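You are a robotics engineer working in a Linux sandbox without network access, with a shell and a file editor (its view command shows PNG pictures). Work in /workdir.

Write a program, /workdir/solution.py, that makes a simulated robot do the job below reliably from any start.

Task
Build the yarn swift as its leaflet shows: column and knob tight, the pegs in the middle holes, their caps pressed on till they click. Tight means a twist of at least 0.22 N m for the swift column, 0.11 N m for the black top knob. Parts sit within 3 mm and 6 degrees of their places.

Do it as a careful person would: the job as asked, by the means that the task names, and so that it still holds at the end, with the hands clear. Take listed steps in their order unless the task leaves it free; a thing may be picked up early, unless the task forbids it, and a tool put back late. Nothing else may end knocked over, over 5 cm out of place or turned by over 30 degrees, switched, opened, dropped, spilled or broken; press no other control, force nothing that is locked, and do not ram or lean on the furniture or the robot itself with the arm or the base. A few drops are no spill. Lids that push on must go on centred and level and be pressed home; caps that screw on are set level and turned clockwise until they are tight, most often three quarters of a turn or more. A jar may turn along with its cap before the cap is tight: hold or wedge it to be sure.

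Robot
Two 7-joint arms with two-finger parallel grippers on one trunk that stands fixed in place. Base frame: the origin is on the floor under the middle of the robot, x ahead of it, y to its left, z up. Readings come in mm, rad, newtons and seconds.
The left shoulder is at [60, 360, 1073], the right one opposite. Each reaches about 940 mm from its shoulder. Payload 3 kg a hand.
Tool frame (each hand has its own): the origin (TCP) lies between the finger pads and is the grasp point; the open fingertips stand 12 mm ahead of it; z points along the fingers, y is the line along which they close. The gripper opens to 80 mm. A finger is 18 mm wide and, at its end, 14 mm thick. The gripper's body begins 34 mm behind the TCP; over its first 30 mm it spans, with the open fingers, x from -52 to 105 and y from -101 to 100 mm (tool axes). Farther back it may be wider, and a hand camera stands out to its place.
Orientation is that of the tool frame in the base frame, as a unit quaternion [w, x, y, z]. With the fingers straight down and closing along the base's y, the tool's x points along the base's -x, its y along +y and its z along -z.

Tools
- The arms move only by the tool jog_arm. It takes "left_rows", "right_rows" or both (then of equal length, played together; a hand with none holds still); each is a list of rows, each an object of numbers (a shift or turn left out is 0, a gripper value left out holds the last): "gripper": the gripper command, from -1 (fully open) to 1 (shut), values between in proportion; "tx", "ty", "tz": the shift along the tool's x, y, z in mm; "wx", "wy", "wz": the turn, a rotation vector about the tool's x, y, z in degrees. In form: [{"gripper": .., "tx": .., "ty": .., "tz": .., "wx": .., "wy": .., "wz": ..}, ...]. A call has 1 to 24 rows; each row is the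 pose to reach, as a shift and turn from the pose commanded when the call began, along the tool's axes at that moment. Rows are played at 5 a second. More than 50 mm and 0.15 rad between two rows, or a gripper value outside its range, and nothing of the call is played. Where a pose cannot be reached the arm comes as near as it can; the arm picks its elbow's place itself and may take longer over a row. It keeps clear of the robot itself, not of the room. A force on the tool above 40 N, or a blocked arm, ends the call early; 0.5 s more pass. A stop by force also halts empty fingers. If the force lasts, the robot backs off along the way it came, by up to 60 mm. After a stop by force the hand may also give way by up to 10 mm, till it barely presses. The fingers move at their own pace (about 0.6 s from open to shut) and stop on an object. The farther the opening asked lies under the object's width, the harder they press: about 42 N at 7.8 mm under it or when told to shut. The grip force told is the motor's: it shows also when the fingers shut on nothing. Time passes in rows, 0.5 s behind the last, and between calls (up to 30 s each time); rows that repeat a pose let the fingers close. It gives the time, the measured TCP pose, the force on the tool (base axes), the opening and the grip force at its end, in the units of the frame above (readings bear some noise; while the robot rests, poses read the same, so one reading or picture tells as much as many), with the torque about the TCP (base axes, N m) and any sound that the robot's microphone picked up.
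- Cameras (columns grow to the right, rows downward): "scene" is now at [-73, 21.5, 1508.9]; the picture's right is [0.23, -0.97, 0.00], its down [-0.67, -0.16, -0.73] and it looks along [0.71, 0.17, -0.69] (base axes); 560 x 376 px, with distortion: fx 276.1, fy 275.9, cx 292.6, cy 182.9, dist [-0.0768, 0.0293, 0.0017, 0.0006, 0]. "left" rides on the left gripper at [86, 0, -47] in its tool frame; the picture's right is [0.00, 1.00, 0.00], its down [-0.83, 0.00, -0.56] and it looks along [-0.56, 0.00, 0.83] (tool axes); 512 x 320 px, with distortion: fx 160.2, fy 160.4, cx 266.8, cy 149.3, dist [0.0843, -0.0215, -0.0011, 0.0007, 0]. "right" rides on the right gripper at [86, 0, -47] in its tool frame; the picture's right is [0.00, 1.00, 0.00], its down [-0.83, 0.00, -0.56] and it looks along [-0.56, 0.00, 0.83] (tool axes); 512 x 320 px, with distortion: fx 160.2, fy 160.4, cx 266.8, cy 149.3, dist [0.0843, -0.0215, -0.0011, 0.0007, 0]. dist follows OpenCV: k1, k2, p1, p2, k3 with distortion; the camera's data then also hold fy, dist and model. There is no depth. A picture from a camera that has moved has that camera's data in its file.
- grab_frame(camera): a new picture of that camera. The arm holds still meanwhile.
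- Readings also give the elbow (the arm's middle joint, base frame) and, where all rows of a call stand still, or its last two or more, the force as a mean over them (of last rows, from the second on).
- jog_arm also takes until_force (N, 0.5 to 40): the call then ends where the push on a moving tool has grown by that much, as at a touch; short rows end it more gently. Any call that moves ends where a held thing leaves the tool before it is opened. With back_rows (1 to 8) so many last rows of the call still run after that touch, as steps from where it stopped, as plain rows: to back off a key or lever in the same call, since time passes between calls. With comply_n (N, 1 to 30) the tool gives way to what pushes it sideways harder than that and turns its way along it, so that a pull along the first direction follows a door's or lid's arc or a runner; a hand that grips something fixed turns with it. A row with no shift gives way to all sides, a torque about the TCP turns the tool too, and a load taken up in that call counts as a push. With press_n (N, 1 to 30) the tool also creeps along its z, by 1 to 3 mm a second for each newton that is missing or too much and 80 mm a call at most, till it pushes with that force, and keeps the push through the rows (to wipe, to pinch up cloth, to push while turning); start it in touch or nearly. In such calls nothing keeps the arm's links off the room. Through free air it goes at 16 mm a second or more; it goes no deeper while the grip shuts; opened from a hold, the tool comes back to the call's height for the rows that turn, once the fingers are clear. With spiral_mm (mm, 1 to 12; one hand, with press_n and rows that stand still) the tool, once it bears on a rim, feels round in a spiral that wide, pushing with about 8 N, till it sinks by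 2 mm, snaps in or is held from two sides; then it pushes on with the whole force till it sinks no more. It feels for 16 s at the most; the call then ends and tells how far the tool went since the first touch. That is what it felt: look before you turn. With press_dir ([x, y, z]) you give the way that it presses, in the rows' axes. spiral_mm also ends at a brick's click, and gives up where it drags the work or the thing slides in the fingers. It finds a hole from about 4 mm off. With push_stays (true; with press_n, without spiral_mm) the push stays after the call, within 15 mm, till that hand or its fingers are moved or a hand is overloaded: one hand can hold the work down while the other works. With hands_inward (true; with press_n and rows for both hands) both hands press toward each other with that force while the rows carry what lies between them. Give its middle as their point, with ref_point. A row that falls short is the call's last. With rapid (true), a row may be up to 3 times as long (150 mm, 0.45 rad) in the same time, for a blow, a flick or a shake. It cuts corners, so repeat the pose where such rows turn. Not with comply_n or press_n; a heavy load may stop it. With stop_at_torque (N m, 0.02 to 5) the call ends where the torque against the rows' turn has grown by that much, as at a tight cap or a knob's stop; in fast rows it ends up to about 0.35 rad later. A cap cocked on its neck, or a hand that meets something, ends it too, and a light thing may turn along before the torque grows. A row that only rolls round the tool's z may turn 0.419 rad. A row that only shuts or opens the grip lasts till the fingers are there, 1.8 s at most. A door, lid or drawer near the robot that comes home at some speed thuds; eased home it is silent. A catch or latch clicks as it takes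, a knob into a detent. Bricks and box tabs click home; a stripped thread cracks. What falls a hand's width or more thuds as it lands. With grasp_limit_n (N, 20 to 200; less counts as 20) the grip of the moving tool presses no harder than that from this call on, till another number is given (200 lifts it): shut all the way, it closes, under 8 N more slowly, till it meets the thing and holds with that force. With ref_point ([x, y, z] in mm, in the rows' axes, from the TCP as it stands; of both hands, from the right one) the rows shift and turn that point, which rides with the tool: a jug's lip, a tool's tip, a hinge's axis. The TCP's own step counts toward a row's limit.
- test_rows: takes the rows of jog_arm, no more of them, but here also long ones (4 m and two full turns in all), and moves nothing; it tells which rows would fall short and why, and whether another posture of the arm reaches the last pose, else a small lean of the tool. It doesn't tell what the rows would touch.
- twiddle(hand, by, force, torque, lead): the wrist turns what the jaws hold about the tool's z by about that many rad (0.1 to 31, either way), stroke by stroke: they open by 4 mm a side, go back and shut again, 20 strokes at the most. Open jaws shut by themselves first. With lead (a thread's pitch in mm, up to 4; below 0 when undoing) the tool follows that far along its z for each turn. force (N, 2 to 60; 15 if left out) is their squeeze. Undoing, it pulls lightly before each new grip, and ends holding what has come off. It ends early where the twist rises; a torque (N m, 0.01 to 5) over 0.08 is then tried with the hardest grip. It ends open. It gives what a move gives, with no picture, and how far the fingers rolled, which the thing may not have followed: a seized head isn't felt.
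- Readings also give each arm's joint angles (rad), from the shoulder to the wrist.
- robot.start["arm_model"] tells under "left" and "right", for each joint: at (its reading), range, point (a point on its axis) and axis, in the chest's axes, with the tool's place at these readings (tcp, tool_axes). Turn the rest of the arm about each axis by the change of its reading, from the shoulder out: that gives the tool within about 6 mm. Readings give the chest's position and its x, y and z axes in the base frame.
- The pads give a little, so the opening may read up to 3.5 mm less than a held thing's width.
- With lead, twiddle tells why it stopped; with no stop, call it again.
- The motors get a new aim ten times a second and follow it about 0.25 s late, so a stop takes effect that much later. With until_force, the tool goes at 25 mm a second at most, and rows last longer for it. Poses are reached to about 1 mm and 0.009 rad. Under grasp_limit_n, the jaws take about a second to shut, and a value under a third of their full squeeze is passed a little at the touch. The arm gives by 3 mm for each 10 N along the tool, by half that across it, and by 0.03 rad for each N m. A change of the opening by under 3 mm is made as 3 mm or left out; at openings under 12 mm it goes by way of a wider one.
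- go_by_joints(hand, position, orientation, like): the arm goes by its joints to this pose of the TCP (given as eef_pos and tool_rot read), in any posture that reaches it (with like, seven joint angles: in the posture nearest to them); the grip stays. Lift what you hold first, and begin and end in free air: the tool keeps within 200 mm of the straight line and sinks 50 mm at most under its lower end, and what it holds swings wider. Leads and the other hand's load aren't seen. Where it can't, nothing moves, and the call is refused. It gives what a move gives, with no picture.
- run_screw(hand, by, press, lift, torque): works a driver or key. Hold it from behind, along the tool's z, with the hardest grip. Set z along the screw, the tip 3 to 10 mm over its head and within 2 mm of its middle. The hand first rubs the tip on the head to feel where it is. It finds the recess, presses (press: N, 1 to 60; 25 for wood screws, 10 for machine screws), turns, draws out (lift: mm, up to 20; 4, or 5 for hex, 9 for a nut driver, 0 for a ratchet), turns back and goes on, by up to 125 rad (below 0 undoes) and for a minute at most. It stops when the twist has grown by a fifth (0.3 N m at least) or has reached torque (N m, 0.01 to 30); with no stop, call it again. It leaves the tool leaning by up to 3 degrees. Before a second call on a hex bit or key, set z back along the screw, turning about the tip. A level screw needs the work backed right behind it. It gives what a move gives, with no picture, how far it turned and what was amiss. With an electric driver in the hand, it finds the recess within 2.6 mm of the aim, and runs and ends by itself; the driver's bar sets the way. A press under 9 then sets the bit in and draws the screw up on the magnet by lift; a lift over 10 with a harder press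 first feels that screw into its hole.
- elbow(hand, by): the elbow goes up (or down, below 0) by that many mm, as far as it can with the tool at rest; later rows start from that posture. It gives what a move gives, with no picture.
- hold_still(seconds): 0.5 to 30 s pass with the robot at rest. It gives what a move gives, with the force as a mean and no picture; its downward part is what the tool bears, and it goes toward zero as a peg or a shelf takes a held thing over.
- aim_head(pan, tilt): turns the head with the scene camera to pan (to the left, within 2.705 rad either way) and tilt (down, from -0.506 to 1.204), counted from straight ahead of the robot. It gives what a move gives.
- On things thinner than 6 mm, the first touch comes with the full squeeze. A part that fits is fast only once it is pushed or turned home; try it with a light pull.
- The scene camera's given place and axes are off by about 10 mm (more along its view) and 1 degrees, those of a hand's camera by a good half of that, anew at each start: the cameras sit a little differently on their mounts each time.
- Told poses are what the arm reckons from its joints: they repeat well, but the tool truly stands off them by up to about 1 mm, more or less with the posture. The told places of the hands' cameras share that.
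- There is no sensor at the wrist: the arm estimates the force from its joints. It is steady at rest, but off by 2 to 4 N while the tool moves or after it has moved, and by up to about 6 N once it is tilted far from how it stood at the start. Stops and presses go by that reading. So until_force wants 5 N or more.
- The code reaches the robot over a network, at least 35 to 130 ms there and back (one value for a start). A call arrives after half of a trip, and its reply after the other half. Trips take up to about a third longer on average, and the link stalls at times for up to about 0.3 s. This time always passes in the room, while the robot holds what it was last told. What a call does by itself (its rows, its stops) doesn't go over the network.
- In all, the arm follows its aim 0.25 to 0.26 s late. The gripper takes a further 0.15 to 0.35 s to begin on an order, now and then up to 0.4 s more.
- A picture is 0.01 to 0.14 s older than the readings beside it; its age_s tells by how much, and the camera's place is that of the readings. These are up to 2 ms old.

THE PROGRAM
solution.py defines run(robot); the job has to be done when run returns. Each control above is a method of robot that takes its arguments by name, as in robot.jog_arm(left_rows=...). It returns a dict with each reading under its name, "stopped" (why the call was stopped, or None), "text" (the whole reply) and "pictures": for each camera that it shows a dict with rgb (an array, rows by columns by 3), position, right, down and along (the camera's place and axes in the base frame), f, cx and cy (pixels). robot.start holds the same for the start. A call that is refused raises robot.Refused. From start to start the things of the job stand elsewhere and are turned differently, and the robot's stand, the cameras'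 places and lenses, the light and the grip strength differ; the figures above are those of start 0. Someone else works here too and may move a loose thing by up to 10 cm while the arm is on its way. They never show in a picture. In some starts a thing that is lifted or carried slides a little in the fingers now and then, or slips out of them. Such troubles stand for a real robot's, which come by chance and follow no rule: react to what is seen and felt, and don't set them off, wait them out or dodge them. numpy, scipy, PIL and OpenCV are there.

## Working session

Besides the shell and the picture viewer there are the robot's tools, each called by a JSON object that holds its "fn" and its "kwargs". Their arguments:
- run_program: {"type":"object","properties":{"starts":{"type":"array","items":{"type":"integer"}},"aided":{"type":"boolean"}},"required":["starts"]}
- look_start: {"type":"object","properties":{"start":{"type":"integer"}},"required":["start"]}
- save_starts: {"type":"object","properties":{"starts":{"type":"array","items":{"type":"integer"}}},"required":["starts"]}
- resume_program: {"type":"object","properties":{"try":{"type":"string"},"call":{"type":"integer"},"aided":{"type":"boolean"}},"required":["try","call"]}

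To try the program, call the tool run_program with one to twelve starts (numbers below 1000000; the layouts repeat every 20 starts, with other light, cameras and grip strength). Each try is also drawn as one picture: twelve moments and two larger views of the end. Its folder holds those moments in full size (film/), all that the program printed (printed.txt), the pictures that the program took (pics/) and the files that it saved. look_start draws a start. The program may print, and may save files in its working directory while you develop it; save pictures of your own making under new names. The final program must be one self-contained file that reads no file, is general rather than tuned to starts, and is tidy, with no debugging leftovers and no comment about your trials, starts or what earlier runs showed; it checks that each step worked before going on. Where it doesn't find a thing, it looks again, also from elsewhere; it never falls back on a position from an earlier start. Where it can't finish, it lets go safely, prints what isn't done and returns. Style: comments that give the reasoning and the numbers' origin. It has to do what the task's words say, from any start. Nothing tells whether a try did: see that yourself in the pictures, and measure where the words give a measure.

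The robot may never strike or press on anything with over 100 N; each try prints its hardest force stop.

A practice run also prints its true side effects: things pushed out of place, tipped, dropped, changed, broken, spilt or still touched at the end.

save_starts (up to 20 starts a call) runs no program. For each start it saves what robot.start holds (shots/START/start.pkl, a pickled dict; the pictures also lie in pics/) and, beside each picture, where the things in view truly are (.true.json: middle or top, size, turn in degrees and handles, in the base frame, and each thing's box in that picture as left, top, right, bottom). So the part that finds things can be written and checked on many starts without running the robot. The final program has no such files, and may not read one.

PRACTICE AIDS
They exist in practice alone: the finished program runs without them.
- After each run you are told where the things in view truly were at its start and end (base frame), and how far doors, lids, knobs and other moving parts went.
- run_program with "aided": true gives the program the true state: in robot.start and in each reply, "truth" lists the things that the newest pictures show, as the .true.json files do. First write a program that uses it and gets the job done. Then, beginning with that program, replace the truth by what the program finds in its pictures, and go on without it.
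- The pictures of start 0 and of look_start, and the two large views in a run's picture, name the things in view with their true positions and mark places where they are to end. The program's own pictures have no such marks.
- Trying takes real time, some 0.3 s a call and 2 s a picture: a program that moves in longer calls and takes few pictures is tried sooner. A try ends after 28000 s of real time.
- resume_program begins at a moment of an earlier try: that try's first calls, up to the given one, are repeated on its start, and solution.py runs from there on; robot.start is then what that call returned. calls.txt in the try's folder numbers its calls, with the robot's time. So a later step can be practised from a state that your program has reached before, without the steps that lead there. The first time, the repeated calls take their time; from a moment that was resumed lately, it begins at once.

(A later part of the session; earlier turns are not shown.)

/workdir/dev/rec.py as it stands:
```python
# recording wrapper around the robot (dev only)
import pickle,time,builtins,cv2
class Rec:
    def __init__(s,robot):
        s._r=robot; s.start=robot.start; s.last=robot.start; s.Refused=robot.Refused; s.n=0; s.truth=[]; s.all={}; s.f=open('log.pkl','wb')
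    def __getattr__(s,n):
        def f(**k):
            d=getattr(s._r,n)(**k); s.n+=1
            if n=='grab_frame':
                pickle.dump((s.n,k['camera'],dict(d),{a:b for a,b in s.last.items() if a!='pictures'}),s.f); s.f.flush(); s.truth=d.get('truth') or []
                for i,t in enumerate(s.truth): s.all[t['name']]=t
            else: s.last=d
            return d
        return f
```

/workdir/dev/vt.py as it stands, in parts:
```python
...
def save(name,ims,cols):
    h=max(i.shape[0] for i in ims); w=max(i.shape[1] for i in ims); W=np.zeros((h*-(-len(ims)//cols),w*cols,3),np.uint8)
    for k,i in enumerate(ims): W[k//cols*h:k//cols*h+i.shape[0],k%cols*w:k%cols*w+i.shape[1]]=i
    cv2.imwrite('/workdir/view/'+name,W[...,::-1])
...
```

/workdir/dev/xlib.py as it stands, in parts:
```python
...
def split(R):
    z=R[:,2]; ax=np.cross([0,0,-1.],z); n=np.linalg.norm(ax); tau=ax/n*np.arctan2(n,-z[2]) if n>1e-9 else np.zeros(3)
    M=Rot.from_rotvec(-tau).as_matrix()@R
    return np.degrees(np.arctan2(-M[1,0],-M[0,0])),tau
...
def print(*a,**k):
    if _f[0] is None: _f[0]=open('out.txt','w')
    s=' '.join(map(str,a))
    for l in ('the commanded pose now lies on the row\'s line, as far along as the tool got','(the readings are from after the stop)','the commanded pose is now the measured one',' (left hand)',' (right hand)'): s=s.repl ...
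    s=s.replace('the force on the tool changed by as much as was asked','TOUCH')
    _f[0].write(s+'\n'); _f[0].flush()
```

View /workdir/runs/059_start1011/film.png

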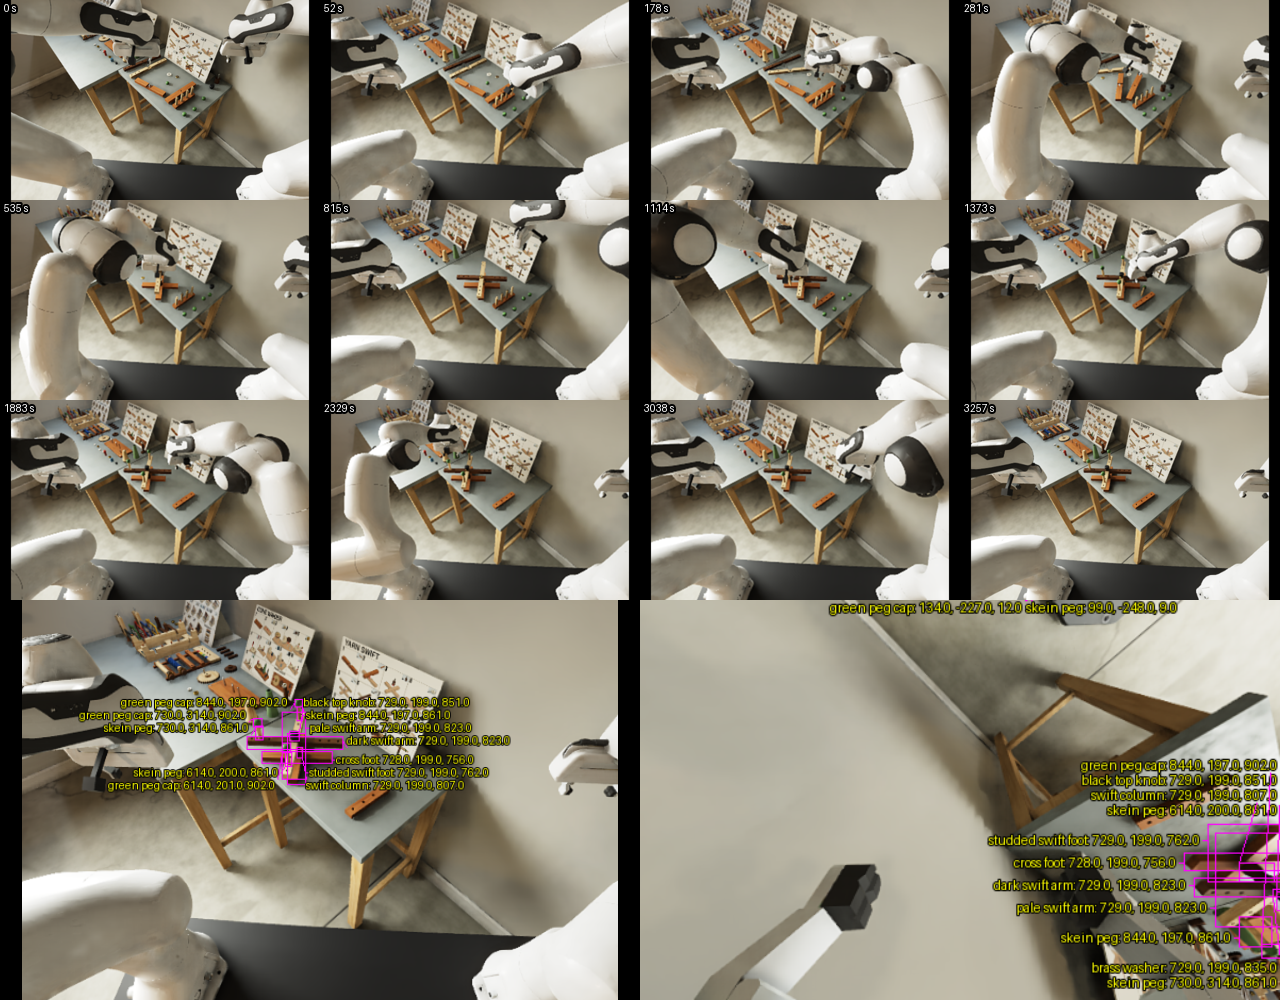

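```bash
cd /workdir; ls runs/059_start1011 | head; ls runs/059_start1011/pics | wc -l; ls runs/059_start1011/film; head -5 runs/059_start1011/calls.txt | cut -c1-300; cat dev/drive.py
```

```text
calls.txt
film
film.png
pics
printed.txt
solution.py
978
00_0s.png
01_52s.png
02_178s.png
03_281s.png
04_535s.png
05_815s.png
06_1114s.png
07_1373s.png
08_1883s.png
09_2329s.png
10_3038s.png
11_3257s.png
1 2.5 s jog_arm
2 4.7 s jog_arm
3 4.7 s grab_frame
4 6.9 s elbow
5 10.8 s jog_arm
# dev driver: runs the real Builder with logging, state dumps and truth comparisons
import resource,sys,os,time,pickle,traceback,io
sys.path.insert(0,'/workdir/dev')
from vt import *
import sol
from rec import Rec
from xlib import print
KINDS={k.name:k for k in [*KN.values(),RACK,LEAFLET,BENCH,UNSEEN]}
class P(pickle.Pickler):
    def persistent_id(s,o):
        if isinstance(o,Kind): return o.name
        if isinstance(o,Rec): return 'robot'
def dump(o,f): 
    with open(f,'wb') as h: P(h).dump(o)
def undump(f,r=None):
    class U(pickle.Unpickler):
        def persistent_load(s,i): return r if i=='robot' else KINDS[i]
    return U(open(f,'rb')).load()
def f1(v): return '['+' '.join('%.1f'%x for x in v)+']'
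def truth_of(r,kind,place):
    T=[t for t in r.truth or [] if KN.get(t['name'].split()[0]) is kind]
    if not T: return None
    t=min(T,key=lambda t:math.dist(t['centre'][:2],place[:2]))
    return t
def cmp(r,th):
    t=truth_of(r,th.kind,th.place)
    if t is None: return th.kind.name[:5]+' -'
    c=apply(th.pose,(0,0,th.kind.size[2]/2))
    s='%s d%s'%(th.kind.name[:5],f1([c[0]-t['centre'][0],c[1]-t['centre'][1],th.place[2]-t['foot_top_z'][0]]))
    if th.kind.is_bar: s+=' y%.1f'%(wrap(yaw_of(th.pose)-t['yaw']*DEG,math.pi)/DEG)
    if t['tilt'] or tilt_of(th.pose)>DEG: s+=' t%.0f/%s'%(tilt_of(th.pose)/DEG,t['tilt'])
    return s
def show(B,m):
    f=lambda p:'%d,%d'%tuple((inv(B.frame)@p)[:2,3])
    return '%s %s %s t%d %s>%s'%(m.hand.name[0],m.how,m.thing.kind.name,round(180-tilt_of(m.start)/DEG),f(m.thing.pose),f(m.target.pose if m.target else m.end))
def wrapm(cls,name,before=None,after=None):
    f=getattr(cls,name)
    def g(s,*a,**k):
        if before: before(s,*a,**k)
        out=f(s,*a,**k)
        if after: after(s,out,*a,**k)
        return out
    setattr(cls,name,g)
VERB=set()
def tilted(r): return [(t['name'],t['centre'],t['tilt']) for t in r.all.values() if t['tilt']>3]
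def instrument(r):
    sol.print=print
    for n in ('mount','carry','drag','lift'): wrapm(Builder,n,before=lambda s,m:print('#%d t=%.0f'%(r.n,r.last['time_s']),show(s.bench,m)))
    wrapm(Builder,'finish',before=lambda s,p:print('#%d t=%.0f finish'%(r.n,r.last['time_s']),p.kind.name))
    def sup(s,v,t):
        e=Evidence(v,t,s.scene()); return '%.2f*%.2f/%d'%(e.edges,e.colour,e.seen)
    wrapm(Builder,'refit',after=lambda s,o,v,t,*a:'fit' in VERB and print('   refit',cmp(r,t),sup(s,v,t)))
    wrapm(Builder,'refit_swift',after=lambda s,o,v,*k:'fit' in VERB and print('   swift',' '.join(cmp(r,t)+' '+sup(s,v,t) for t in (k or s.swift.built()[:1]+s.swift.built()[1:][-2:])),'LEANING' if s.swift.leaning else ''))
    def lal(s,v,h,**k):
        t=v.load[0]; 'fit' in VERB and print('   load',cmp(r,t),'in hand',f1(h.load.pose[:3,3]),sup(s,[v],t))
    wrapm(Builder,'look_at_load',after=lal)
    def lu(s,c,h,seat,near):
        b=s.swift.bearer[seat]; v=Thing(h.load.kind,h.pose@h.load.pose)
        a,t=truth_of(r,v.kind,v.place),truth_of(r,(b if b.kind in(PEG,PALE_ARM,DARK_ARM,STUDDED_FOOT) and seat.kind is not DARK_ARM else s.swift.part(COLUMN)).kind,b.place)
        if a and t:
            goal=np.array(t['centre'][:2])
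            if seat.kind is PEG:
                d=heading(t['yaw']*DEG)[:2]; goal=goal+115*d*np.sign(d@(seat.place[:2]-goal))
            e=np.r_[np.array(a['centre'][:2])+(c[:2,3]-h.pose[:2,3])-goal,0]
            print('   aim error (tool xy)',f1((e@c[:3,:3])[:2]),'tilts',a['tilt'],t['tilt'],'seat tilt %.1f'%(tilt_of(seat.pose)/DEG))
    wrapm(Builder,'line_up',after=lu)
    wrapm(Hand,'glide',after=lambda s,o,g,st,**k:'feel' in VERB and (s.load or s.opening<18 or s.lag()>1) and print('     glide z %.1f lag %.1f F%s op %.1f'%(s.pose[2,3]-745,s.lag(),f1(s.force),s.opening),(s.stopped or '')[:30]))
    wrapm(Builder,'feel_in',before=lambda s,*a:setattr(s,'_n',r.n),after=lambda s,o,h,c,d,se:print('   feel_in',o,'searches',r.n-s._n-1-len(d)))
    wrapm(Hand,'mean_twist',after=lambda s,o,*a:print('     mean twist %.3f gf %.0f'%(o,r.last[s.name+'_grip_force'])))
    wrapm(Builder,'screw_home',after=lambda s,o,k:print('   screwed',cmp(r,k),cmp(r,s.swift.foot),'feet %.1f askew %.1f'%(yaw_of(inv(s.swift.site)@s.swift.foot.pose)/DEG,s.swift.askew()/DEG)))
    wrapm(Hand,'press',after=lambda s,o,*a:print('     pressed',o,f1(s.force),'z %.1f'%(s.pose[2,3]-745),s.stopped or ''))
    def snd(s,o,*a,**k):
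        L=[l for l in r.last['text'].split('\n') if 'heard' in l or 'left the' in l or 'slid' in l or 'slip' in l]
        if L or (s.stopped and 'as much as' not in s.stopped): print('     !#%d'%r.n,(s.stopped or '')[:90],[l[:40] for l in L],'z %.0f op %.1f'%(s.pose[2,3]-745,s.opening))
    wrapm(Hand,'send',after=snd)
    wrapm(Builder,'prepare',after=lambda B,o:print('prepared cpu %.0f'%time.process_time(),len(B.things),'things; site',f1([*(inv(B.bench.frame)@B.swift.site)[:2,3],yaw_of(inv(B.bench.frame)@B.swift.site)/DEG])))
    def sk(B,o,v,kind,*a):
        t=B.things[-1]; print('   #%d seek'%r.n,kind.name,'->',len(B.things)>B._c and (cmp(r,t),f1(apply(inv(B.bench.frame),t.middle)),'fallen' if t.fallen else '',t in B.swift.parts,sup(B,nearest_views(v,t),t)))
    wrapm(Builder,'seek',before=lambda B,*a:setattr(B,'_c',len(B.things)),after=sk)
    wrapm(Builder,'take_stock',after=lambda B,o:print('   #%d stock; missing'%r.n,[k.name for k in B.missing(KIT)],'| tilted:',tilted(r)))
    wrapm(Builder,'inspect',after=lambda B,o:print('   inspected askew %.1f'%(B.swift.askew()/DEG),[cmp(r,p) for p in B.swift.parts if p.kind is PEG]))
    step=Builder.step
    def st(B):
        dump((B,r.n),'state_%d.pkl'%r.n)
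        try: step(B)
        except Exception as e:
            print('#%d TROUBLE'%r.n,repr(e)[:150],'@',[f.name for f in traceback.extract_tb(e.__traceback__) if f.name not in('g','st')][1:]); dump((B,r.n),'trouble_%d.pkl'%r.n)
            if not isinstance(e,Trouble): print(traceback.format_exc()[-900:])
            raise
    Builder.step=st
def dropper(r,drops,by_seat=False):
    """opens the fingers in the middle of a loaded move; drops = list of (kind name, nth take of that kind, fraction)"""
    takes={}
    def count(B,o,m):
        k=m.thing.kind; takes[k.name]=takes.get(k.name,0)+1
        if by_seat: takes[k.name]=(m.how=='mount')*(1+sum(p.kind is k for p in B.swift.built()))
    wrapm(Builder,'take',after=count)
    send=Hand.send
    def s2(h,rows,**o):
        for d in drops:
            far=math.hypot(rows[-1].get('tx',0),rows[-1].get('ty',0))
            if h.load and h.load.kind.name==d[0] and takes.get(d[0])==d[1] and far>55 and len(rows)>3:
                drops.remove(d); k=int(d[2]*(len(rows)-3)); rows=[dict(x) for x in rows[:k+4]]; rows[k]['gripper']=1-(h.load.kind.grip_width+8)/40
                send(h,rows,**o); print('   DROP',d,'z %.0f'%(h.pose[2,3]-745)); h.stopped='dropped for the test'; return
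        send(h,rows,**o)
    Hand.send=s2
def drive(robot,verb=(),drops=None,troubles=6,until=None):
    r=Rec(robot); VERB.update(verb); instrument(r); sol.MOST_TROUBLES=troubles
    if drops: dropper(r,drops,True)
    if until:
        step=Builder.step
        def st(B):
            step(B); B.done=B.done or until(B)
        Builder.step=st
    try: sol.run(r)
    except Exception: print('#%d'%r.n,traceback.format_exc()[-600:])
    print('END #%d t=%.0f cpu %.0f mem %d'%(r.n,r.last['time_s'],time.process_time(),resource.getrusage(0).ru_maxrss//1024))
def resume(robot,state,verb=()):
    r=Rec(robot); VERB.update(verb); instrument(r); B,r.n=undump(state,r)
    for h in B.hands:
        aim=h.aim; h.read(robot.start)
        if h.error(aim)>15: h.aim=h.pose.copy()
    return r,B
def tru(r,h,*names):
    h.look()
    for t in r.truth:
        if any(n in t['name'] for n in names): print('    T',t['name'],t['centre'],t['yaw'],t['tilt'],t['foot_top_z'])
```

```bash
cd /workdir; cat dev/mont.py; ls runs/059_start1011/pics | head -4; awk '$2>1080 && $2<1420' runs/059_start1011/calls.txt | awk '{printf "%s:%s:%s ", $1,$2,substr($4,1,1)}'; echo; cat runs/059_start1011/pics/$(ls runs/059_start1011/pics | sed -n 21p) | head -c 600
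```

```text
import sys
from PIL import Image, ImageDraw
# mont.py out cols scale rot files...
out,cols,sc,rot=sys.argv[1],int(sys.argv[2]),float(sys.argv[3]),int(sys.argv[4])
ims=[]
for f in sys.argv[5:]:
    box=None
    if ':' in f: f,b=f.split(':'); box=tuple(map(int,b.split(',')))
    im=Image.open(f).convert('RGB')
    if box: im=im.crop(box)
    im=im.resize((int(im.width*sc),int(im.height*sc)),Image.BICUBIC)
    if rot: im=im.rotate(rot,expand=True)
    ImageDraw.Draw(im).text((2,2),f.split('/')[-1],fill=(255,255,0))
    ims.append(im)
w=max(i.width for i in ims);h=max(i.height for i in ims)
W=Image.new('RGB',(w*cols,h*((len(ims)+cols-1)//cols)))
for k,i in enumerate(ims): W.paste(i,((k%cols)*w,(k//cols)*h))
W.save(out)
000_left.json
000_left.png
000_right.json
000_right.png
723:1080.1:j 724:1081.2:j 725:1081.2:g 726:1082.6:j 727:1084.2:j 728:1087.6:j 729:1087.6:g 730:1090.4:j 731:1090.4:g 732:1092.6:j 733:1095.6:j 734:1096.5:j 735:1097.5:j 736:1098.8:j 737:1098.9:g 738:1100.4:j 739:1103.6:j 740:1103.6:g 741:1105.0:j 742:1105.1:g 743:1108.0:j 744:1109.2:j 745:1109.2:g 746:1110.6:j 747:1112.0:j 748:1114.3:j 749:1114.4:g 750:1117.2:j 751:1117.2:g 752:1119.5:j 753:1122.4:j 754:1123.4:j 755:1124.5:j 756:1126.1:j 757:1126.1:g 758:1127.7:j 759:1130.1:j 760:1130.1:g 761:1131.5:j 762:1131.5:g 763:1134.6:j 764:1135.9:j 765:1136.0:g 766:1137.3:j 767:1138.5:j 768:1142.2:j 769:1142.3:g 770:1145.1:j 771:1145.1:g 772:1147.1:j 773:1150.1:j 774:1151.0:j 775:1152.2:j 776:1153.7:j 777:1153.8:g 778:1155.2:j 779:1157.7:j 780:1157.8:g 781:1159.4:j 782:1159.5:g 783:1161.7:j 784:1162.8:j 785:1162.8:g 786:1164.2:j 787:1165.8:j 788:1169.0:j 789:1169.0:g 790:1172.0:j 791:1172.0:g 792:1174.3:j 793:1177.0:j 794:1178.0:j 795:1178.9:j 796:1179.9:j 797:1180.8:j 798:1181.8:j 799:1182.7:j 800:1183.6:j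 801:1186.6:j 802:1187.5:j 803:1188.9:j 804:1188.9:g 805:1190.3:j 806:1194.0:j 807:1194.1:g 808:1195.7:j 809:1195.8:g 810:1198.0:j 811:1199.1:j 812:1199.1:g 813:1200.5:j 814:1201.9:j 815:1204.9:j 816:1204.9:g 817:1207.9:j 818:1208.0:g 819:1210.5:j 820:1213.2:j 821:1214.2:j 822:1215.1:j 823:1216.0:j 824:1217.0:j 825:1217.9:j 826:1218.9:j 827:1219.8:j 828:1222.6:j 829:1223.5:j 830:1224.8:j 831:1224.9:g 832:1226.7:j 833:1230.1:j 834:1230.1:g 835:1231.8:j 836:1231.8:g 837:1234.0:j 838:1235.2:j 839:1235.2:g 840:1236.6:j 841:1238.2:j 842:1241.3:j 843:1241.4:g 844:1244.4:j 845:1244.4:g 846:1246.9:j 847:1249.7:j 848:1250.6:j 849:1251.5:j 850:1252.5:j 851:1253.4:j 852:1254.3:j 853:1255.3:j 854:1256.2:j 855:1257.2:j 856:1260.1:j 857:1261.1:j 858:1262.4:j 859:1262.5:g 860:1264.0:j 861:1267.8:j 862:1267.8:g 863:1269.5:j 864:1269.5:g 865:1271.7:j 866:1272.9:j 867:1272.9:g 868:1274.3:j 869:1275.7:j 870:1277.8:j 871:1277.8:g 872:1280.8:j 873:1280.8:g 874:1283.2:j 875:1285.9:j 876:1286.9:j 877:1287.8:j 878:1288.8:j 879:1289.7:j 880:1290.6:j 881:1291.6:j 882:1294.3:j 883:1295.3:j 884:1296.6:j 885:1296.7:g 886:1298.6:j 887:1299.5:j 888:1302.1:j 889:1302.1:g 890:1304.3:j 891:1304.4:g 892:1306.6:j 893:1306.6:g 894:1307.6:j 895:1311.4:j 896:1315.1:j 897:1315.2:g 898:1317.3:j 899:1317.3:g 900:1319.1:j 901:1319.1:g 902:1327.2:j 903:1327.2:g 904:1330.4:j 905:1330.5:g 906:1331.5:e 907:1334.6:j 908:1334.7:g 909:1336.2:e 910:1339.3:j 911:1339.4:g 912:1348.1:e 913:1352.8:j 914:1356.2:j 915:1356.2:g 916:1357.3:e 917:1360.4:j 918:1360.5:g 919:1363.7:j 920:1363.7:g 921:1366.9:j 922:1366.9:g 923:1373.2:j 924:1375.3:j 925:1376.5:e 926:1381.2:j 927:1384.3:j 928:1384.4:g 929:1386.4:j 930:1386.4:g 931:1388.2:j 932:1388.2:g 933:1391.2:j 934:1394.3:j 935:1394.4:g 936:1396.6:j 937:1396.6:g 938:1398.8:j 939:1398.9:g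 940:1411.0:j 941:1413.2:j 942:1413.2:g 943:1415.6:j 944:1417.2:j 
{"position": [679.6, 175.6, 921.8], "right": [0.2872, 0.9579, -0.0027], "down": [0.7906, -0.2354, 0.5653], "along": [0.5409, -0.1645, -0.8249], "f": 160.2, "cx": 266.8, "cy": 149.3, "fy": 160.4, "dist": [0.0843, -0.0215, -0.0011, 0.0007, 0], "model": "radial", "age_s": 0.047}
```

```bash
cd /workdir; cat src/g_arm.py src/h_room.py
```

```text
# ---------------------------------------------------------------------------- the arms

DOWN = np.diag([-1.0, 1.0, -1.0])
# From the arm model: shoulder to elbow, elbow to wrist, wrist to the tool's axis, along that
# axis to the TCP, and the angle between the elbow-wrist line and the forearm's own axis.
UPPER_ARM, FOREARM, WRIST_OFFSET, TOOL_LENGTH, FOREARM_KINK = 326.6, 392.8, 88.0, 207.0, 0.211
ROLL_MIDDLE, ROLL_HALF_RANGE = -0.785, 2.862
ROW_TURN, ROW_ROLL = 0.14, 0.40    # just under jog_arm's limits for one row


def tool_pose(position, yaw, tilt=0.0):
    """Fingers down with the camera facing along `yaw`; a positive tilt raises the camera."""
    return pose(position, rot(UP * yaw) @ rot((0, tilt, 0)) @ DOWN)


def yaw_and_lean(m):
    """A tool's orientation as a turn about the vertical and then a lean (rotation vector)."""
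    axis = cross(-UP, m[:3, 2])
    lean = unit(axis) * math.atan2(np.linalg.norm(axis), -m[2, 2])
    level = rot(-lean) @ m[:3, :3]
    return math.atan2(-level[1, 0], -level[0, 0]), lean


@dataclass
class Posture:
    wrist: np.ndarray
    elbow: np.ndarray
    wrist_axis: np.ndarray
    slack: np.ndarray    # how far the arm is from being stretched
    bend: np.ndarray
    roll: np.ndarray     # from the middle of the last joint's range

    def possible(self, slack):
        """Whether the joints keep within their ranges, which for the bend is -0.58 to 3.12."""
        return ((self.slack > slack) & (self.slack < 480) & (self.bend > -0.52) & (self.bend < 2.8)
                & (np.abs(self.roll) < ROLL_HALF_RANGE - 0.2))


class Hand:
    """One arm: what it can reach, its readings and its elementary moves."""

    def __init__(self, robot, name):
        self.robot, self.name = robot, name
        self.side = 1 if name == "left" else -1
        self.shoulder = np.array([60.0, 360.0 * self.side, 1073.0])
        self.mount = NOMINAL_MOUNT.copy()
        self.load = None               # the part that it holds, posed in the tool's frame
        self.mishaps = []              # the tool's poses in moves that went wrong
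        self.clicks = 0                # how many it has heard
        self.read(robot.start)
        self.aim = self.pose.copy()    # the commanded pose, from which jog_arm's rows count

    def posture(self, poses):
        """Wrist and elbow places, the wrist's axis, its bend and the last joint's roll, with
        the elbow up."""
        x, z = poses[..., :3, 0], poses[..., :3, 2]
        flange = poses[..., :3, 3] - TOOL_LENGTH * z - self.shoulder
        offset = in_plane = unit(cross(z, cross(UP, unit(flange * (1, 1, 0)))))
        for _ in range(3):
            wrist = flange - WRIST_OFFSET * offset
            span, along = np.linalg.norm(wrist, axis=-1, keepdims=True), unit(wrist)
            up = unit(UP - along[..., 2:] * along)
            angle = np.arccos(np.clip((FOREARM ** 2 + span ** 2 - UPPER_ARM ** 2)
                                      / (2 * FOREARM * span), -1, 1))
            axis = np.cos(angle + FOREARM_KINK) * along - np.sin(angle + FOREARM_KINK) * up
            across = axis - dot(axis, z) * z
            sign = np.where(dot(across, in_plane) < 0, -1, 1)
            offset = unit(sign * across + 0.1 * in_plane)
        elbow = wrist - FOREARM * (np.cos(angle) * along - np.sin(angle) * up)
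        bend = sign * np.arccos(np.clip(dot(axis, z), -1, 1))
        roll = self.side * np.arctan2(dot(cross(offset, x), z), -dot(offset, x))
        return Posture(wrist + self.shoulder, elbow + self.shoulder, cross(offset, z),
                       UPPER_ARM + FOREARM - span[..., 0], bend[..., 0],
                       wrap(roll[..., 0] - ROLL_MIDDLE))

    def suits(self, poses):
        """Which poses are fit to be planned.  As a leaning hand is lifted, its last joint winds on
        and its wrist may flip over.  A pose that went wrong twice is not tried again."""
        low, high = (self.posture(raised(poses, height)).roll for height in (0, 170))
        good = (np.abs(high) < ROLL_HALF_RANGE - 0.22) & (np.abs(high - low) < math.pi / 2)
        near = [(np.linalg.norm(poses[:, :3, 3] - m[:3, 3], axis=1) < 8)
                & (np.einsum("nij,ij->n", poses[:, :3, :3], m[:3, :3]) > 2.9) for m in self.mishaps]
        return good & (sum(near) < 2)

    def bearing(self, point):
        return math.atan2(point[1] - self.shoulder[1], point[0] - self.shoulder[0])

    def between(self, start, end, step, step_turn=ROW_TURN):
        """Poses along a straight move that eases in and out.  The hand turns the way round
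        that its last joint allows."""
        (yaw, lean), (end_yaw, end_lean) = yaw_and_lean(start), yaw_and_lean(end)
        swing = wrap(self.bearing(end[:3, 3]) - self.bearing(start[:3, 3]))
        roll = wrap(end_yaw - yaw - swing)
        if abs(roll) > 0.5:    # the ends of the joint's range are farther apart than that
            expected = self.side * np.diff(self.posture(np.array([start, end])).roll)[0]
            roll = expected + wrap(roll - expected)
        shift, turn = end[:3, 3] - start[:3, 3], swing + roll
        rows = max(np.linalg.norm(shift) / step,
                   math.hypot(turn, np.linalg.norm(end_lean - lean)) / step_turn)
        steps = [1.0] if rows <= 0.5 else [0.5] + [1.0] * math.ceil(rows - 1) + [0.5]
        return [pose(start[:3, 3] + f * shift,
                     rot(lean + f * (end_lean - lean)) @ rot(UP * (yaw + f * turn)) @ DOWN)
                for f in np.cumsum(steps) / sum(steps)]

    def read(self, reply):
        w, *xyz = reply[self.name + "_tool_rot"]
        self.pose = pose(reply[self.name + "_eef_pos"], Rotation.from_quat([*xyz, w]).as_matrix())
        self.opening = reply[self.name + "_opening"]
        self.force = np.array(reply[self.name + "_ft_force"], float)
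        self.twist = reply[self.name + "_wrist_torque"][2]
        self.elbow = np.array(reply[self.name + "_elbow"], float)
        self.stopped, sounds = reply["stopped"], reply["text"].partition("heard:")[2]
        self.clicks += "snap" in sounds or "click" in sounds

    def send(self, rows, **options):
        self.read(self.robot.jog_arm(**{self.name + "_rows": rows}, **options))
        if self.stopped:
            self.aim = self.pose.copy()

    def play(self, poses, width=None, **options):
        """Goes through the poses; False if the robot stopped on the way."""
        while poses:
            # 21 rows keep the turn of one call under half a revolution.
            batch, poses = poses[:21], poses[21:]
            rows = []
            for step in inv(self.aim) @ np.array(batch):
                values = [*step[:3, 3], *rotvec(step) / DEG]
                rows.append(dict(zip(("tx", "ty", "tz", "wx", "wy", "wz"), map(float, values))))
            if width is not None:
                rows[0]["gripper"] = 1 - width / 40
            self.send(rows, **options)
            if self.stopped:
                return False
            self.aim = batch[-1]
        return True

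    def error(self, goal):
        """Distance from a pose, with a degree counted as a millimetre."""
        off = inv(goal) @ self.pose
        return max(np.linalg.norm(off[:3, 3]), np.linalg.norm(rotvec(off)) / DEG)

    def move(self, *goals, step=40.0, width=None, **options):
        """A move through free air by straight legs; raises Trouble if it doesn't get there."""
        poses = []
        for start, end in zip((self.aim, *goals), goals):
            # The arm lags behind its aim; a row's rest at each corner keeps it from cutting across.
            if not np.allclose(start, end, atol=1e-3) or not poses:
                poses += poses[-1:] + self.between(start, end, step)
        for _ in range(3):
            if not self.play(poses, width, **options):
                raise Trouble(f"the {self.name} hand was stopped: {self.stopped}")
            if self.error(goals[-1]) < 2.0:
                # The arm rests within half a millimetre of its aim, either way, so leaning the
                # reckoned aim toward the readings averages both the scatter and the drift out.
                off = inv(self.aim) @ self.pose
                self.aim = self.aim @ pose(0.3 * off[:3, 3], rot(0.3 * rotvec(off)))
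                return
            self.aim = self.pose.copy()
            poses = self.between(self.aim, goals[-1], min(step, 15.0))
            poses.append(poses[-1])
        raise Trouble(f"the {self.name} hand fell short by {self.error(goals[-1]):.0f} mm")

    def glide(self, goal, step, **options):
        """A slow, straight move that may end against something."""
        return self.play(self.between(self.aim, goal, step) + [goal], **options)

    def retreat(self, height):
        """Goes up as well as it can, wherever a trouble has left it."""
        self.glide(drawn_in(self, raised(self.aim, height)), 12)
        if self.error(self.aim) > 2:
            self.aim = self.pose.copy()

    def lag(self):
        """How far the hand is held up over its aim."""
        return self.pose[2, 3] - self.aim[2, 3]

    def roll(self, angle, advance=0.0, step=ROW_ROLL):
        """Turns about the tool's axis (clockwise from above) and advances along it."""
        count = max(math.ceil(abs(angle) / step), 1)
        self.send([{"wz": angle / DEG * k / count, "tz": advance * k / count}
                   for k in range(1, count + 1)])
        if self.stopped:
            raise Trouble(f"the {self.name} hand was stopped: {self.stopped}")
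        self.aim = self.aim @ pose((0, 0, advance), rot(UP * angle))

    def roll_to(self, goal):
        """Goes to an upright pose that differs from the present one mostly by a roll."""
        rolls = self.posture(np.array([self.aim, goal])).roll
        self.roll(self.side * (rolls[0] - rolls[1]))
        self.move(goal, step=5)

    def press(self, force, depth):
        """Sinks by small steps till it pushes that hard or hears a click; False if it sinks by
        more than `depth` instead.  The arm gives 0.3 mm per N or more."""
        free, floor, clicks = self.force[2], self.pose[2, 3] - depth, self.clicks
        for _ in range(20):
            missing = force - (self.force[2] - free)
            if missing < 2 or self.clicks > clicks:
                return True
            step = np.clip(0.3 * missing, 1, 2.5)
            if self.pose[2, 3] < floor or not self.glide(raised(self.aim, -step), 6):
                break
        return False

    def mean_twist(self, angle, count):
        """Rolls on by steps and averages the torque: each move leaves its reading off anew, by
        about 0.1 N m."""
        twists = []
        for _ in range(count):
            self.roll(angle / count)
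            twists.append(self.twist)
        return float(np.mean(twists))

    def raise_elbow(self):
        """The arm lets its elbow wander; reach and clearances are reckoned with it up."""
        if math.dist(self.elbow, self.posture(self.pose).elbow) > 55:
            self.read(self.robot.elbow(hand=self.name, by=200))

    def holds(self, kind):
        """The pads give, so a held part reads up to 3.5 mm narrower than it is."""
        return -4 < self.opening - kind.grip_width < 2

    def keeps_load(self):
        """Whether the load is still there, if only by its thinnest end, which is 6 wide."""
        return self.load is not None and 3 < self.opening < self.load.kind.grip_width + 6

    def check_load(self):
        if not self.keeps_load():
            raise Trouble(f"the {self.load.kind.name} slipped out of the fingers")

    def load_points(self):
        """Points over its load's bottom and top, in the tool's frame."""
        if self.load is None:
            return None
        kind = self.load.kind
        return apply(self.load.pose, np.vstack([ground(kind, 0, z) for z in (0, kind.size[2])]))

    def grip(self, width=0.0, limit=200.0):
        self.send([{"gripper": 1 - width / 40}], grasp_limit_n=limit)

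    def look(self):
        return View(self.robot.grab_frame(camera=self.name)["pictures"][self.name], self)


# ---------------------------------------------------------------------------- keeping clear

# Points on the gripper in the tool's frame: palm, its far corners, the plug on one side, and
# the camera with its bracket on the other.  The wrist and forearm are taken as balls.
BODY_POINTS = np.vstack([box_points((-21, -7, 7, 21), np.linspace(-101, 101, 17), (-34,)),
                         box_points((-24, 24), np.linspace(-101, 101, 13), (-70, -105)),
                         box_points((-30, 30), (60, 93), (-145,)),
                         box_points((-53, -38), (-16, 0, 16), (-45, -77)),
                         box_points((36, 52), (-12, 0, 12), (-55,)),
                         box_points((66, 80, 95, 110), (-15, 0, 15), (-31, -68))])
FINGER_GAP, BODY_GAP, BALL = 1.5, 5.0, 53.0    # the least that is kept; a ball's radius is 50
# The next table holds another kit.  Its nearest tall parts (x, y, radius; up to 115 high) and its
# leaflet, measured in the bench's frame:
NEXT_KIT = ((107, 727, 20), (197, 714, 20), (278, 724, 13))
NEXT_LEAFLET = pose((306, 946, 0), rot((0, 7 * DEG, 0)))
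CELL, MAP_X, MAP_Y, DEEP = 2.5, (-250.0, 600.0), (-350.0, 950.0), -80.0


@functools.lru_cache
def finger_points(opening):
    half = opening / 2
    one = np.vstack([box_points((-9, -3, 3, 9), (half, half + 7, half + 14), (12,)),
                     box_points((-10, 0, 10), (half, half + 16), (0, -8)),
                     box_points((-11, 0, 11), (half + 22,), (-16,)),
                     box_points((-11, 0, 11), (half + 27,), (-26,))])
    return np.vstack([one, one * (1, -1, 1)])


class Bench:
    """The bench with what stands fixed round it, as height maps for fingers, body and balls:
    each obstacle is widened by the gap to be kept, plus a margin."""

    def __init__(self, frame, leaflet, margin):
        self.frame, self.leaflet, self.margin = frame, leaflet, margin
        grid = plane_grid(np.eye(4), MAP_X, MAP_Y, CELL)
        x, y = grid[..., 0], grid[..., 1]
        self.maps = np.zeros((3, *x.shape), np.float32)
        for height, gap in zip(self.maps, np.add((FINGER_GAP, BODY_GAP, BALL), 2 * margin)):
            height[y > TABLE_WIDTH + 20 - gap] = 30
            height[y > TABLE_WIDTH + 85 - gap] = 70
            for post_x, post_y, radius in NEXT_KIT:
                height[np.hypot(x - post_x, y - post_y) < radius + gap] = 120
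            for sheet in (inv(frame) @ leaflet.pose, NEXT_LEAFLET):
                local = apply(inv(flat(*sheet[:2, 3], yaw_of(sheet), 0)), grid)
                beside = np.maximum(np.abs(local[..., 1]) - LEAFLET.size[1] / 2, 0)
                back = local[..., 0] + 2 + np.sqrt(np.maximum(gap ** 2 - beside ** 2, 0))
                face = np.minimum(back / math.tan(max(tilt_of(sheet) - DEG, DEG)), 310)
                np.maximum(height, face * (beside < gap), out=height)
            height[x > TABLE_DEPTH + 5 - gap] = 2000    # the wall
        # The gripper's body may hang down in front of the bench.
        self.maps[1][(x < -BODY_GAP - 2 * margin) & (self.maps[1] == 0)] = DEEP
        self.maps[2] += BALL

    def tight(self):
        return Bench(self.frame, self.leaflet, 0.0)


@functools.lru_cache(maxsize=200)
def relief(kind, pose_bytes, margin):
    """The three height maps of a part at a pose in the bench's frame, and the window of the
    bench's maps that they belong in."""
    pieces, m = [], np.frombuffer(pose_bytes).reshape(4, 4)
    for low, high, is_round in kind.shape.solids:
        corners = apply(m, box_points(*zip(low, high)))
        upright = is_round and tilt_of(m) < 0.2
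        outline = corners.mean(0, keepdims=True) if upright else corners
        pieces.append((corners[:, 2].max(), (outline[:, :2] - (MAP_X[0], MAP_Y[0])) / CELL,
                       upright * (high[0] - low[0]) / 2 + margin))
    spread, pad = np.vstack([outline for _, outline, _ in pieces]), (BALL + margin + 20) / CELL
    size = np.diff([MAP_X, MAP_Y])[:, 0] / CELL
    first = np.clip(spread.min(0) - pad, 0, size - 1).astype(int)
    last = np.clip(spread.max(0) + pad, 1, size).astype(int)
    maps = np.full((3, *(last - first)), DEEP, np.float32)
    # A ball's underside is followed in steps.
    rings = (0, 18, 30, 39, 46, 50, BALL)
    ball = [(outer, math.sqrt(BALL ** 2 - inner ** 2)) for inner, outer in zip(rings, rings[1:])]
    for height, steps in zip(maps, ([(FINGER_GAP, 0)], [(BODY_GAP, 0)], ball)):
        grown = [(top + up, outline, (radius + gap) / CELL)
                 for top, outline, radius in pieces for gap, up in steps]
        for top, outline, radius in sorted(grown, key=lambda piece: piece[0]):
            cells = ((outline - first)[:, ::-1] * 16).astype(np.int32)
            if len(cells) == 1:
                cv2.circle(height, cells[0].tolist(), int(radius * 16), top, -1, shift=4)
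            else:
                hull = cv2.convexHull(cells)
                cv2.fillConvexPoly(height, hull, top, shift=4)
                cv2.polylines(height, [hull], True, top, max(round(2 * radius), 1), shift=4)
    return maps, (slice(None), *map(slice, first, last))


class Room:
    """The bench with some things on it.  Nothing is taken to overhang, so whatever is clear at
    a pose is also clear all the way up from it."""

    def __init__(self, bench, things, berth=0.0):
        self.bench, self.things = bench, things
        self.into, self.maps = inv(bench.frame), bench.maps.copy()
        for thing in things:
            maps, window = relief(thing.kind, (self.into @ thing.pose).tobytes(),
                                  bench.margin + berth)
            np.maximum(self.maps[window], maps, out=self.maps[window])

    def headroom(self, points, layer):
        """Least height of each row of points (in the bench's frame) over what is under them."""
        height = self.maps[layer]
        i, j = ((points[..., k] * (1 / CELL) + (0.5 - low / CELL)).astype(np.int32).clip(0, n - 1)
                for k, low, n in zip((0, 1), (MAP_X[0], MAP_Y[0]), height.shape))
        return (points[..., 2] - height.take(i * height.shape[1] + j)).min(-1)

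    def riding(self, poses, points, layer):
        """The same for points that ride on each of some poses."""
        m = (self.into @ poses)[:, :3].astype(np.float32)
        spread = m.reshape(-1, 4) @ np.vstack([points.T, np.ones(len(points))]).astype(np.float32)
        return self.headroom(spread.reshape(-1, 3, len(points)).transpose(0, 2, 1), layer)

    def clear(self, hand, poses, opening, slack=4.0, above=0.0, load=None):
        """Which tool poses a hand can take with that much room left under it and under the
        points of its load."""
        arm = hand.posture(poses)
        good = arm.possible(slack)
        # The wrist's housing and the forearm's bridge stand out to the arm's left.
        back = unit(arm.elbow - arm.wrist)
        balls = [arm.wrist + a * arm.wrist_axis + b * back
                 for a, b in ((-10, 0), (30, 0), (75, 0), (60, 80), (60, 160), (0, 260))]
        balls += [poses[:, :3, 3] - z * poses[:, :3, 2] for z in (160, 210, 260)]
        good &= self.headroom(apply(self.into, np.stack(balls, 1)), 2) > above
        for points, layer, least in ((finger_points(opening), 0, above),
                                     (BODY_POINTS, 1, above + 5), (load, 1, above)):
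            if points is not None and good.any():
                good[good] = self.riding(poses[good], points, layer) > least
        return good

    def usable(self, hand, poses, opening, slack=4.0):
        """Which poses are clear and also fit to be planned."""
        good = self.clear(hand, poses, opening, slack)
        good[good] = hand.suits(poses[good])
        return good

    def best(self, hand, poses, opening, cost=0.0):
        """The usable pose among a round of turns that is farthest from blocked ones, or None."""
        good = self.usable(hand, poses, opening)
        if not good.any():
            return None
        cost = cost + cramped(good, 2) + 0.2 * np.abs(hand.posture(poses).roll)
        return poses[np.argmin(np.where(good, cost, np.inf))]

    def route(self, hand, goal, opening):
        """Corners of a way for the hand: up, across as low as is clear, and down.  The arm strays
        a little at speed, so whatever stands within 20 mm of the way is passed over.  If the
        leaflet or the arm's reach forbids a straight way, it bends toward the front of the
        bench; so it does, without the margin, to get into a tight corner."""
        start, load = hand.aim, hand.load_points()
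        levels = max(min(start[2, 3], goal[2, 3]), TABLE_Z + 50) + np.arange(0, 330, 22)
        front = -self.bench.frame[:3, 0]
        for bench, backs in ((self.bench, (0, 50, 100, 160, 240)), (self.bench.tight, (100, 50))):
            room = Room(bench, self.things, 20.0)
            for back, level in itertools.product(backs, levels):
                ends = [drawn_in(hand, raised(m, max(level - m[2, 3], 0))) for m in (start, goal)]
                bends = [shifted(m, back * front) for m in ends]
                for used in (bends, bends[:1], bends[1:]) if back else [[]]:
                    corners = [ends[0], *used, ends[1]]
                    way = [m for leg in zip(corners, corners[1:])
                           for m in hand.between(*leg, 12, 0.07)]
                    if room.clear(hand, np.array(ends[:1] + way), opening, 2.0, 18.0, load).all():
                        return corners + [goal]
        raise Trouble(f"no clear way for the {hand.name} hand")


def cramped(good, span):
    """For each pose of a round of turns, how near the blocked ones are."""
    return sum(~np.roll(good, k, -1) / abs(k) for k in range(-span, span + 1) if k)


def drawn_in(hand, m, slack=5.0):
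    """The pose, pulled toward the shoulder as far as it takes to reach it."""
    for _ in range(3):
        short = max(slack - hand.posture(m).slack, 0)
        m = shifted(m, -1.05 * short * heading(hand.bearing(m[:3, 3])))
    return m
```

```bash
cd /workdir; P=runs/059_start1011/pics; ls $P/*.png | sed 's/.*\///' | sort -n | awk -F_ '{printf "%s ", $0}' | sed 's/.png//g; s/_left/l/g; s/_right/r/g' | fold -w 3000 | head -1 | cut -c 900-2000; awk '$4=="grab_frame"{n++; if($1>780 && $1<905) printf "%s:%s ", $1,n}' runs/059_start1011/calls.txt
```

```text
 900l 914l 917l 919l 922l 926l 928l 940l 945l 947l 949l 953r 955r 957r 959r 961r 964r 967r 971r 974r 976r 978r 985r 987r 989r 992l 994l 996l 999l 1006l 1012r 1014r 1017r 1026r 1031r 1033r 1035r 1038l 1040l 1042l 1044l 1046l 1048l 1051l 1055l 1058l 1061l 1063l 1069r 1071r 1074r 1082r 1086r 1088r 1090r 1095l 1097l 1099l 1103l 1107l 1110l 1112l 1116l 1118l 1121l 1124l 1128l 1130l 1133l 1142l 1146l 1148l 1150l 1155r 1157r 1159r 1161r 1163r 1165r 1168r 1172r 1174r 1176r 1178r 1183l 1185l 1188l 1195l 1201l 1203l 1205l 1209r 1212r 1214r 1219l 1222l 1225l 1229l 1236r 1239r 1242r 1246r 1251r 1254r 1257l 1259l 1262l 1264l 1268l 1271l 1274l 1277l 1282l 1285l 1288l 1291l 1295l 1297l 1299l 1301l 1303l 1305l 1308l 1311l 1314l 1317l 1321l 1324l 1327l 1330l 1333l 1335l 1337l 1339l 1341l 1343l 1347l 1352l 1355l 1358l 1362l 1364l 1366l 1370r 1373r 1375r 1379l 1382l 1385l 1389l 1393l 1395l 1397l 1399l 1402l 1404l 1408l 1411l 1415l 1418l 1423l 1425l 1427l 1429l 1431l 1433l 1436l 1439l 1442l 1445l 1448l 1451l 1453l 1455l 1457l 1459l 1463l 1467l 1470l 1473l 1478l 1480l 1482l 1486r 1489r 1491r 1495l 1498l 1
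782:161 785:162 789:163 791:164 804:165 807:166 809:167 812:168 816:169 818:170 831:171 834:172 836:173 839:174 843:175 845:176 859:177 862:178 864:179 867:180 871:181 873:182 885:183 889:184 891:185 893:186 897:187 899:188 901:189 903:190 
```

```bash
cd /workdir; P=runs/059_start1011/pics; python3 dev/mont.py /tmp/m.png 3 1 0 $(for n in 867 871 873 885 889 891 893 897 899; do ls $P/$n\_*.png $P/$((n-1))\_*.png 2>/dev/null| head -1; done); ls $P/8[6-9]*.png | tr '\n' ' '
```

```text
runs/059_start1011/pics/861_left.png runs/059_start1011/pics/863_left.png runs/059_start1011/pics/866_left.png runs/059_start1011/pics/870_left.png runs/059_start1011/pics/872_left.png runs/059_start1011/pics/885_left.png runs/059_start1011/pics/888_left.png runs/059_start1011/pics/890_left.png runs/059_start1011/pics/893_left.png runs/059_start1011/pics/898_left.png 
```

View /tmp/m.png

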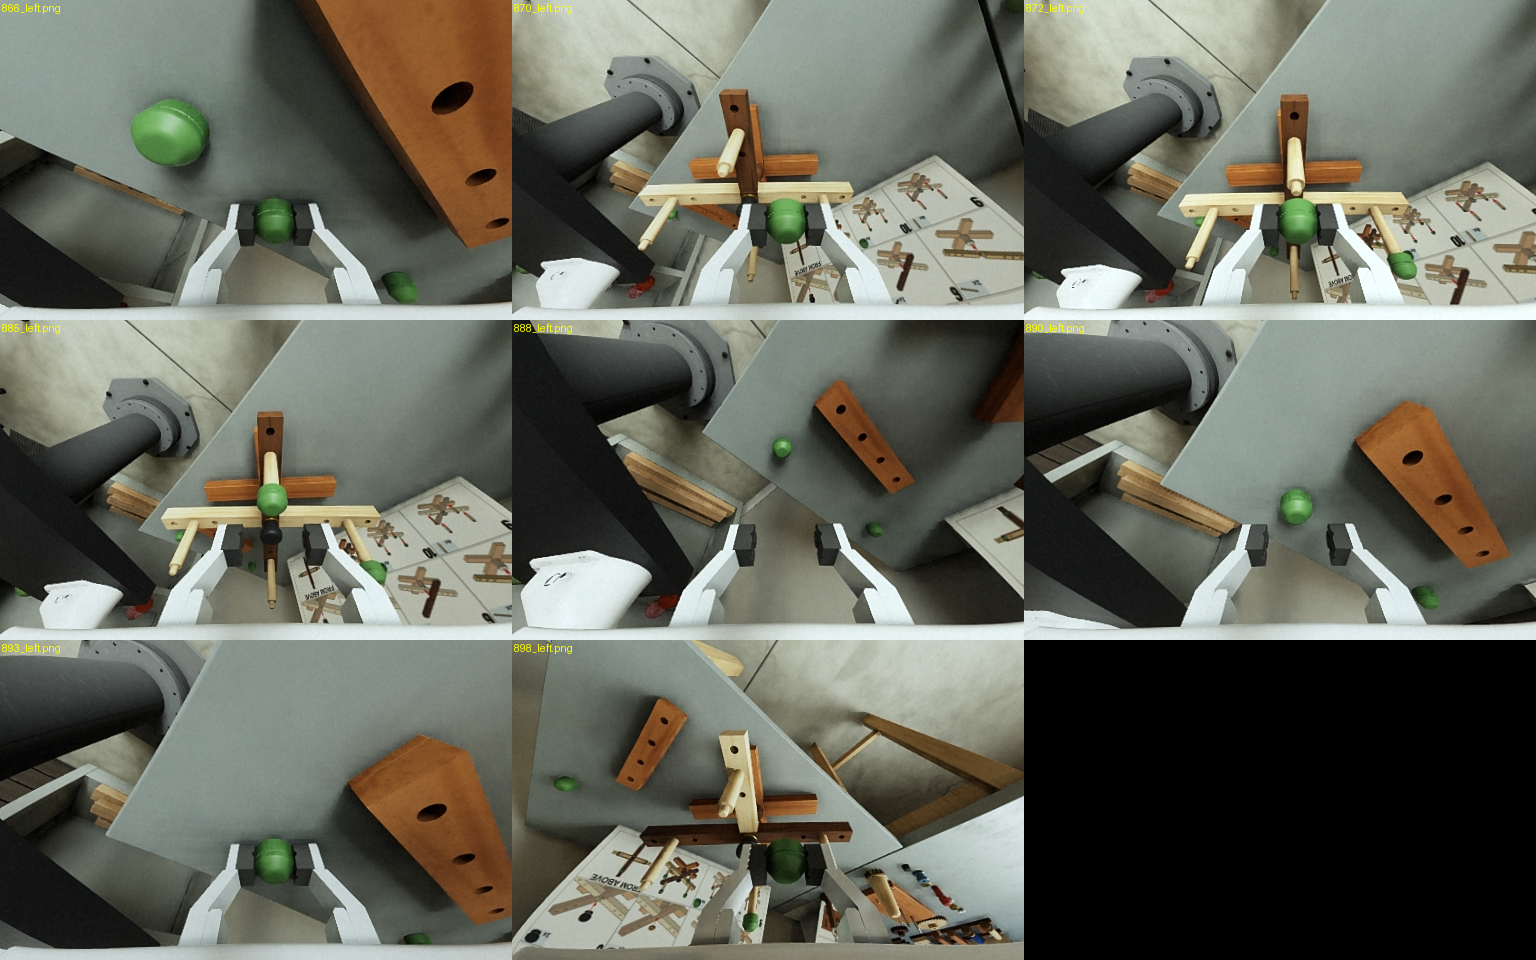

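```bash
cd /workdir; cat > dev/pm.py <<'E'
# pm.py RUN first last [cols scale]: montage of the pictures taken between two calls
import sys,glob,os,subprocess
R='/workdir/runs/'+sys.argv[1]; a,b=int(sys.argv[2]),int(sys.argv[3])
calls=[l.split() for l in open(R+'/calls.txt')]
g=[int(c[0]) for c in calls if c[3]=='grab_frame']
P=sorted(glob.glob(R+'/pics/*.png'),key=lambda f:int(os.path.basename(f).split('_')[0]))
P=[p for p in P if not os.path.basename(p).startswith('000')]
print(len(g),len(P))
from PIL import Image,ImageDraw
cols=int(sys.argv[4]) if len(sys.argv)>4 else 3; sc=float(sys.argv[5]) if len(sys.argv)>5 else 1
S=[(c,p) for c,p in zip(g,P) if a<=c<=b]
w,h=int(512*sc),int(320*sc)
W=Image.new('RGB',(w*cols,h*((len(S)+cols-1)//cols)))
for k,(c,p) in enumerate(S):
    im=Image.open(p).convert('RGB').resize((w,h),Image.BICUBIC); ImageDraw.Draw(im).text((2,2),'#%d %ss %s'%(c,calls[c-1][1],os.path.basename(p)),fill=(255,255,0)); W.paste(im,((k%cols)*w,(k//cols)*h))
W.save('/tmp/m.png'); print([(c,os.path.basename(p)) for c,p in S])
E
python3 dev/pm.py 059_start1011 865 899
```

```text
486 486
[(867, '922_left.png'), (871, '926_left.png'), (873, '928_left.png'), (885, '940_left.png'), (889, '945_left.png'), (891, '947_left.png'), (893, '949_left.png'), (897, '953_right.png'), (899, '955_right.png')]
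```

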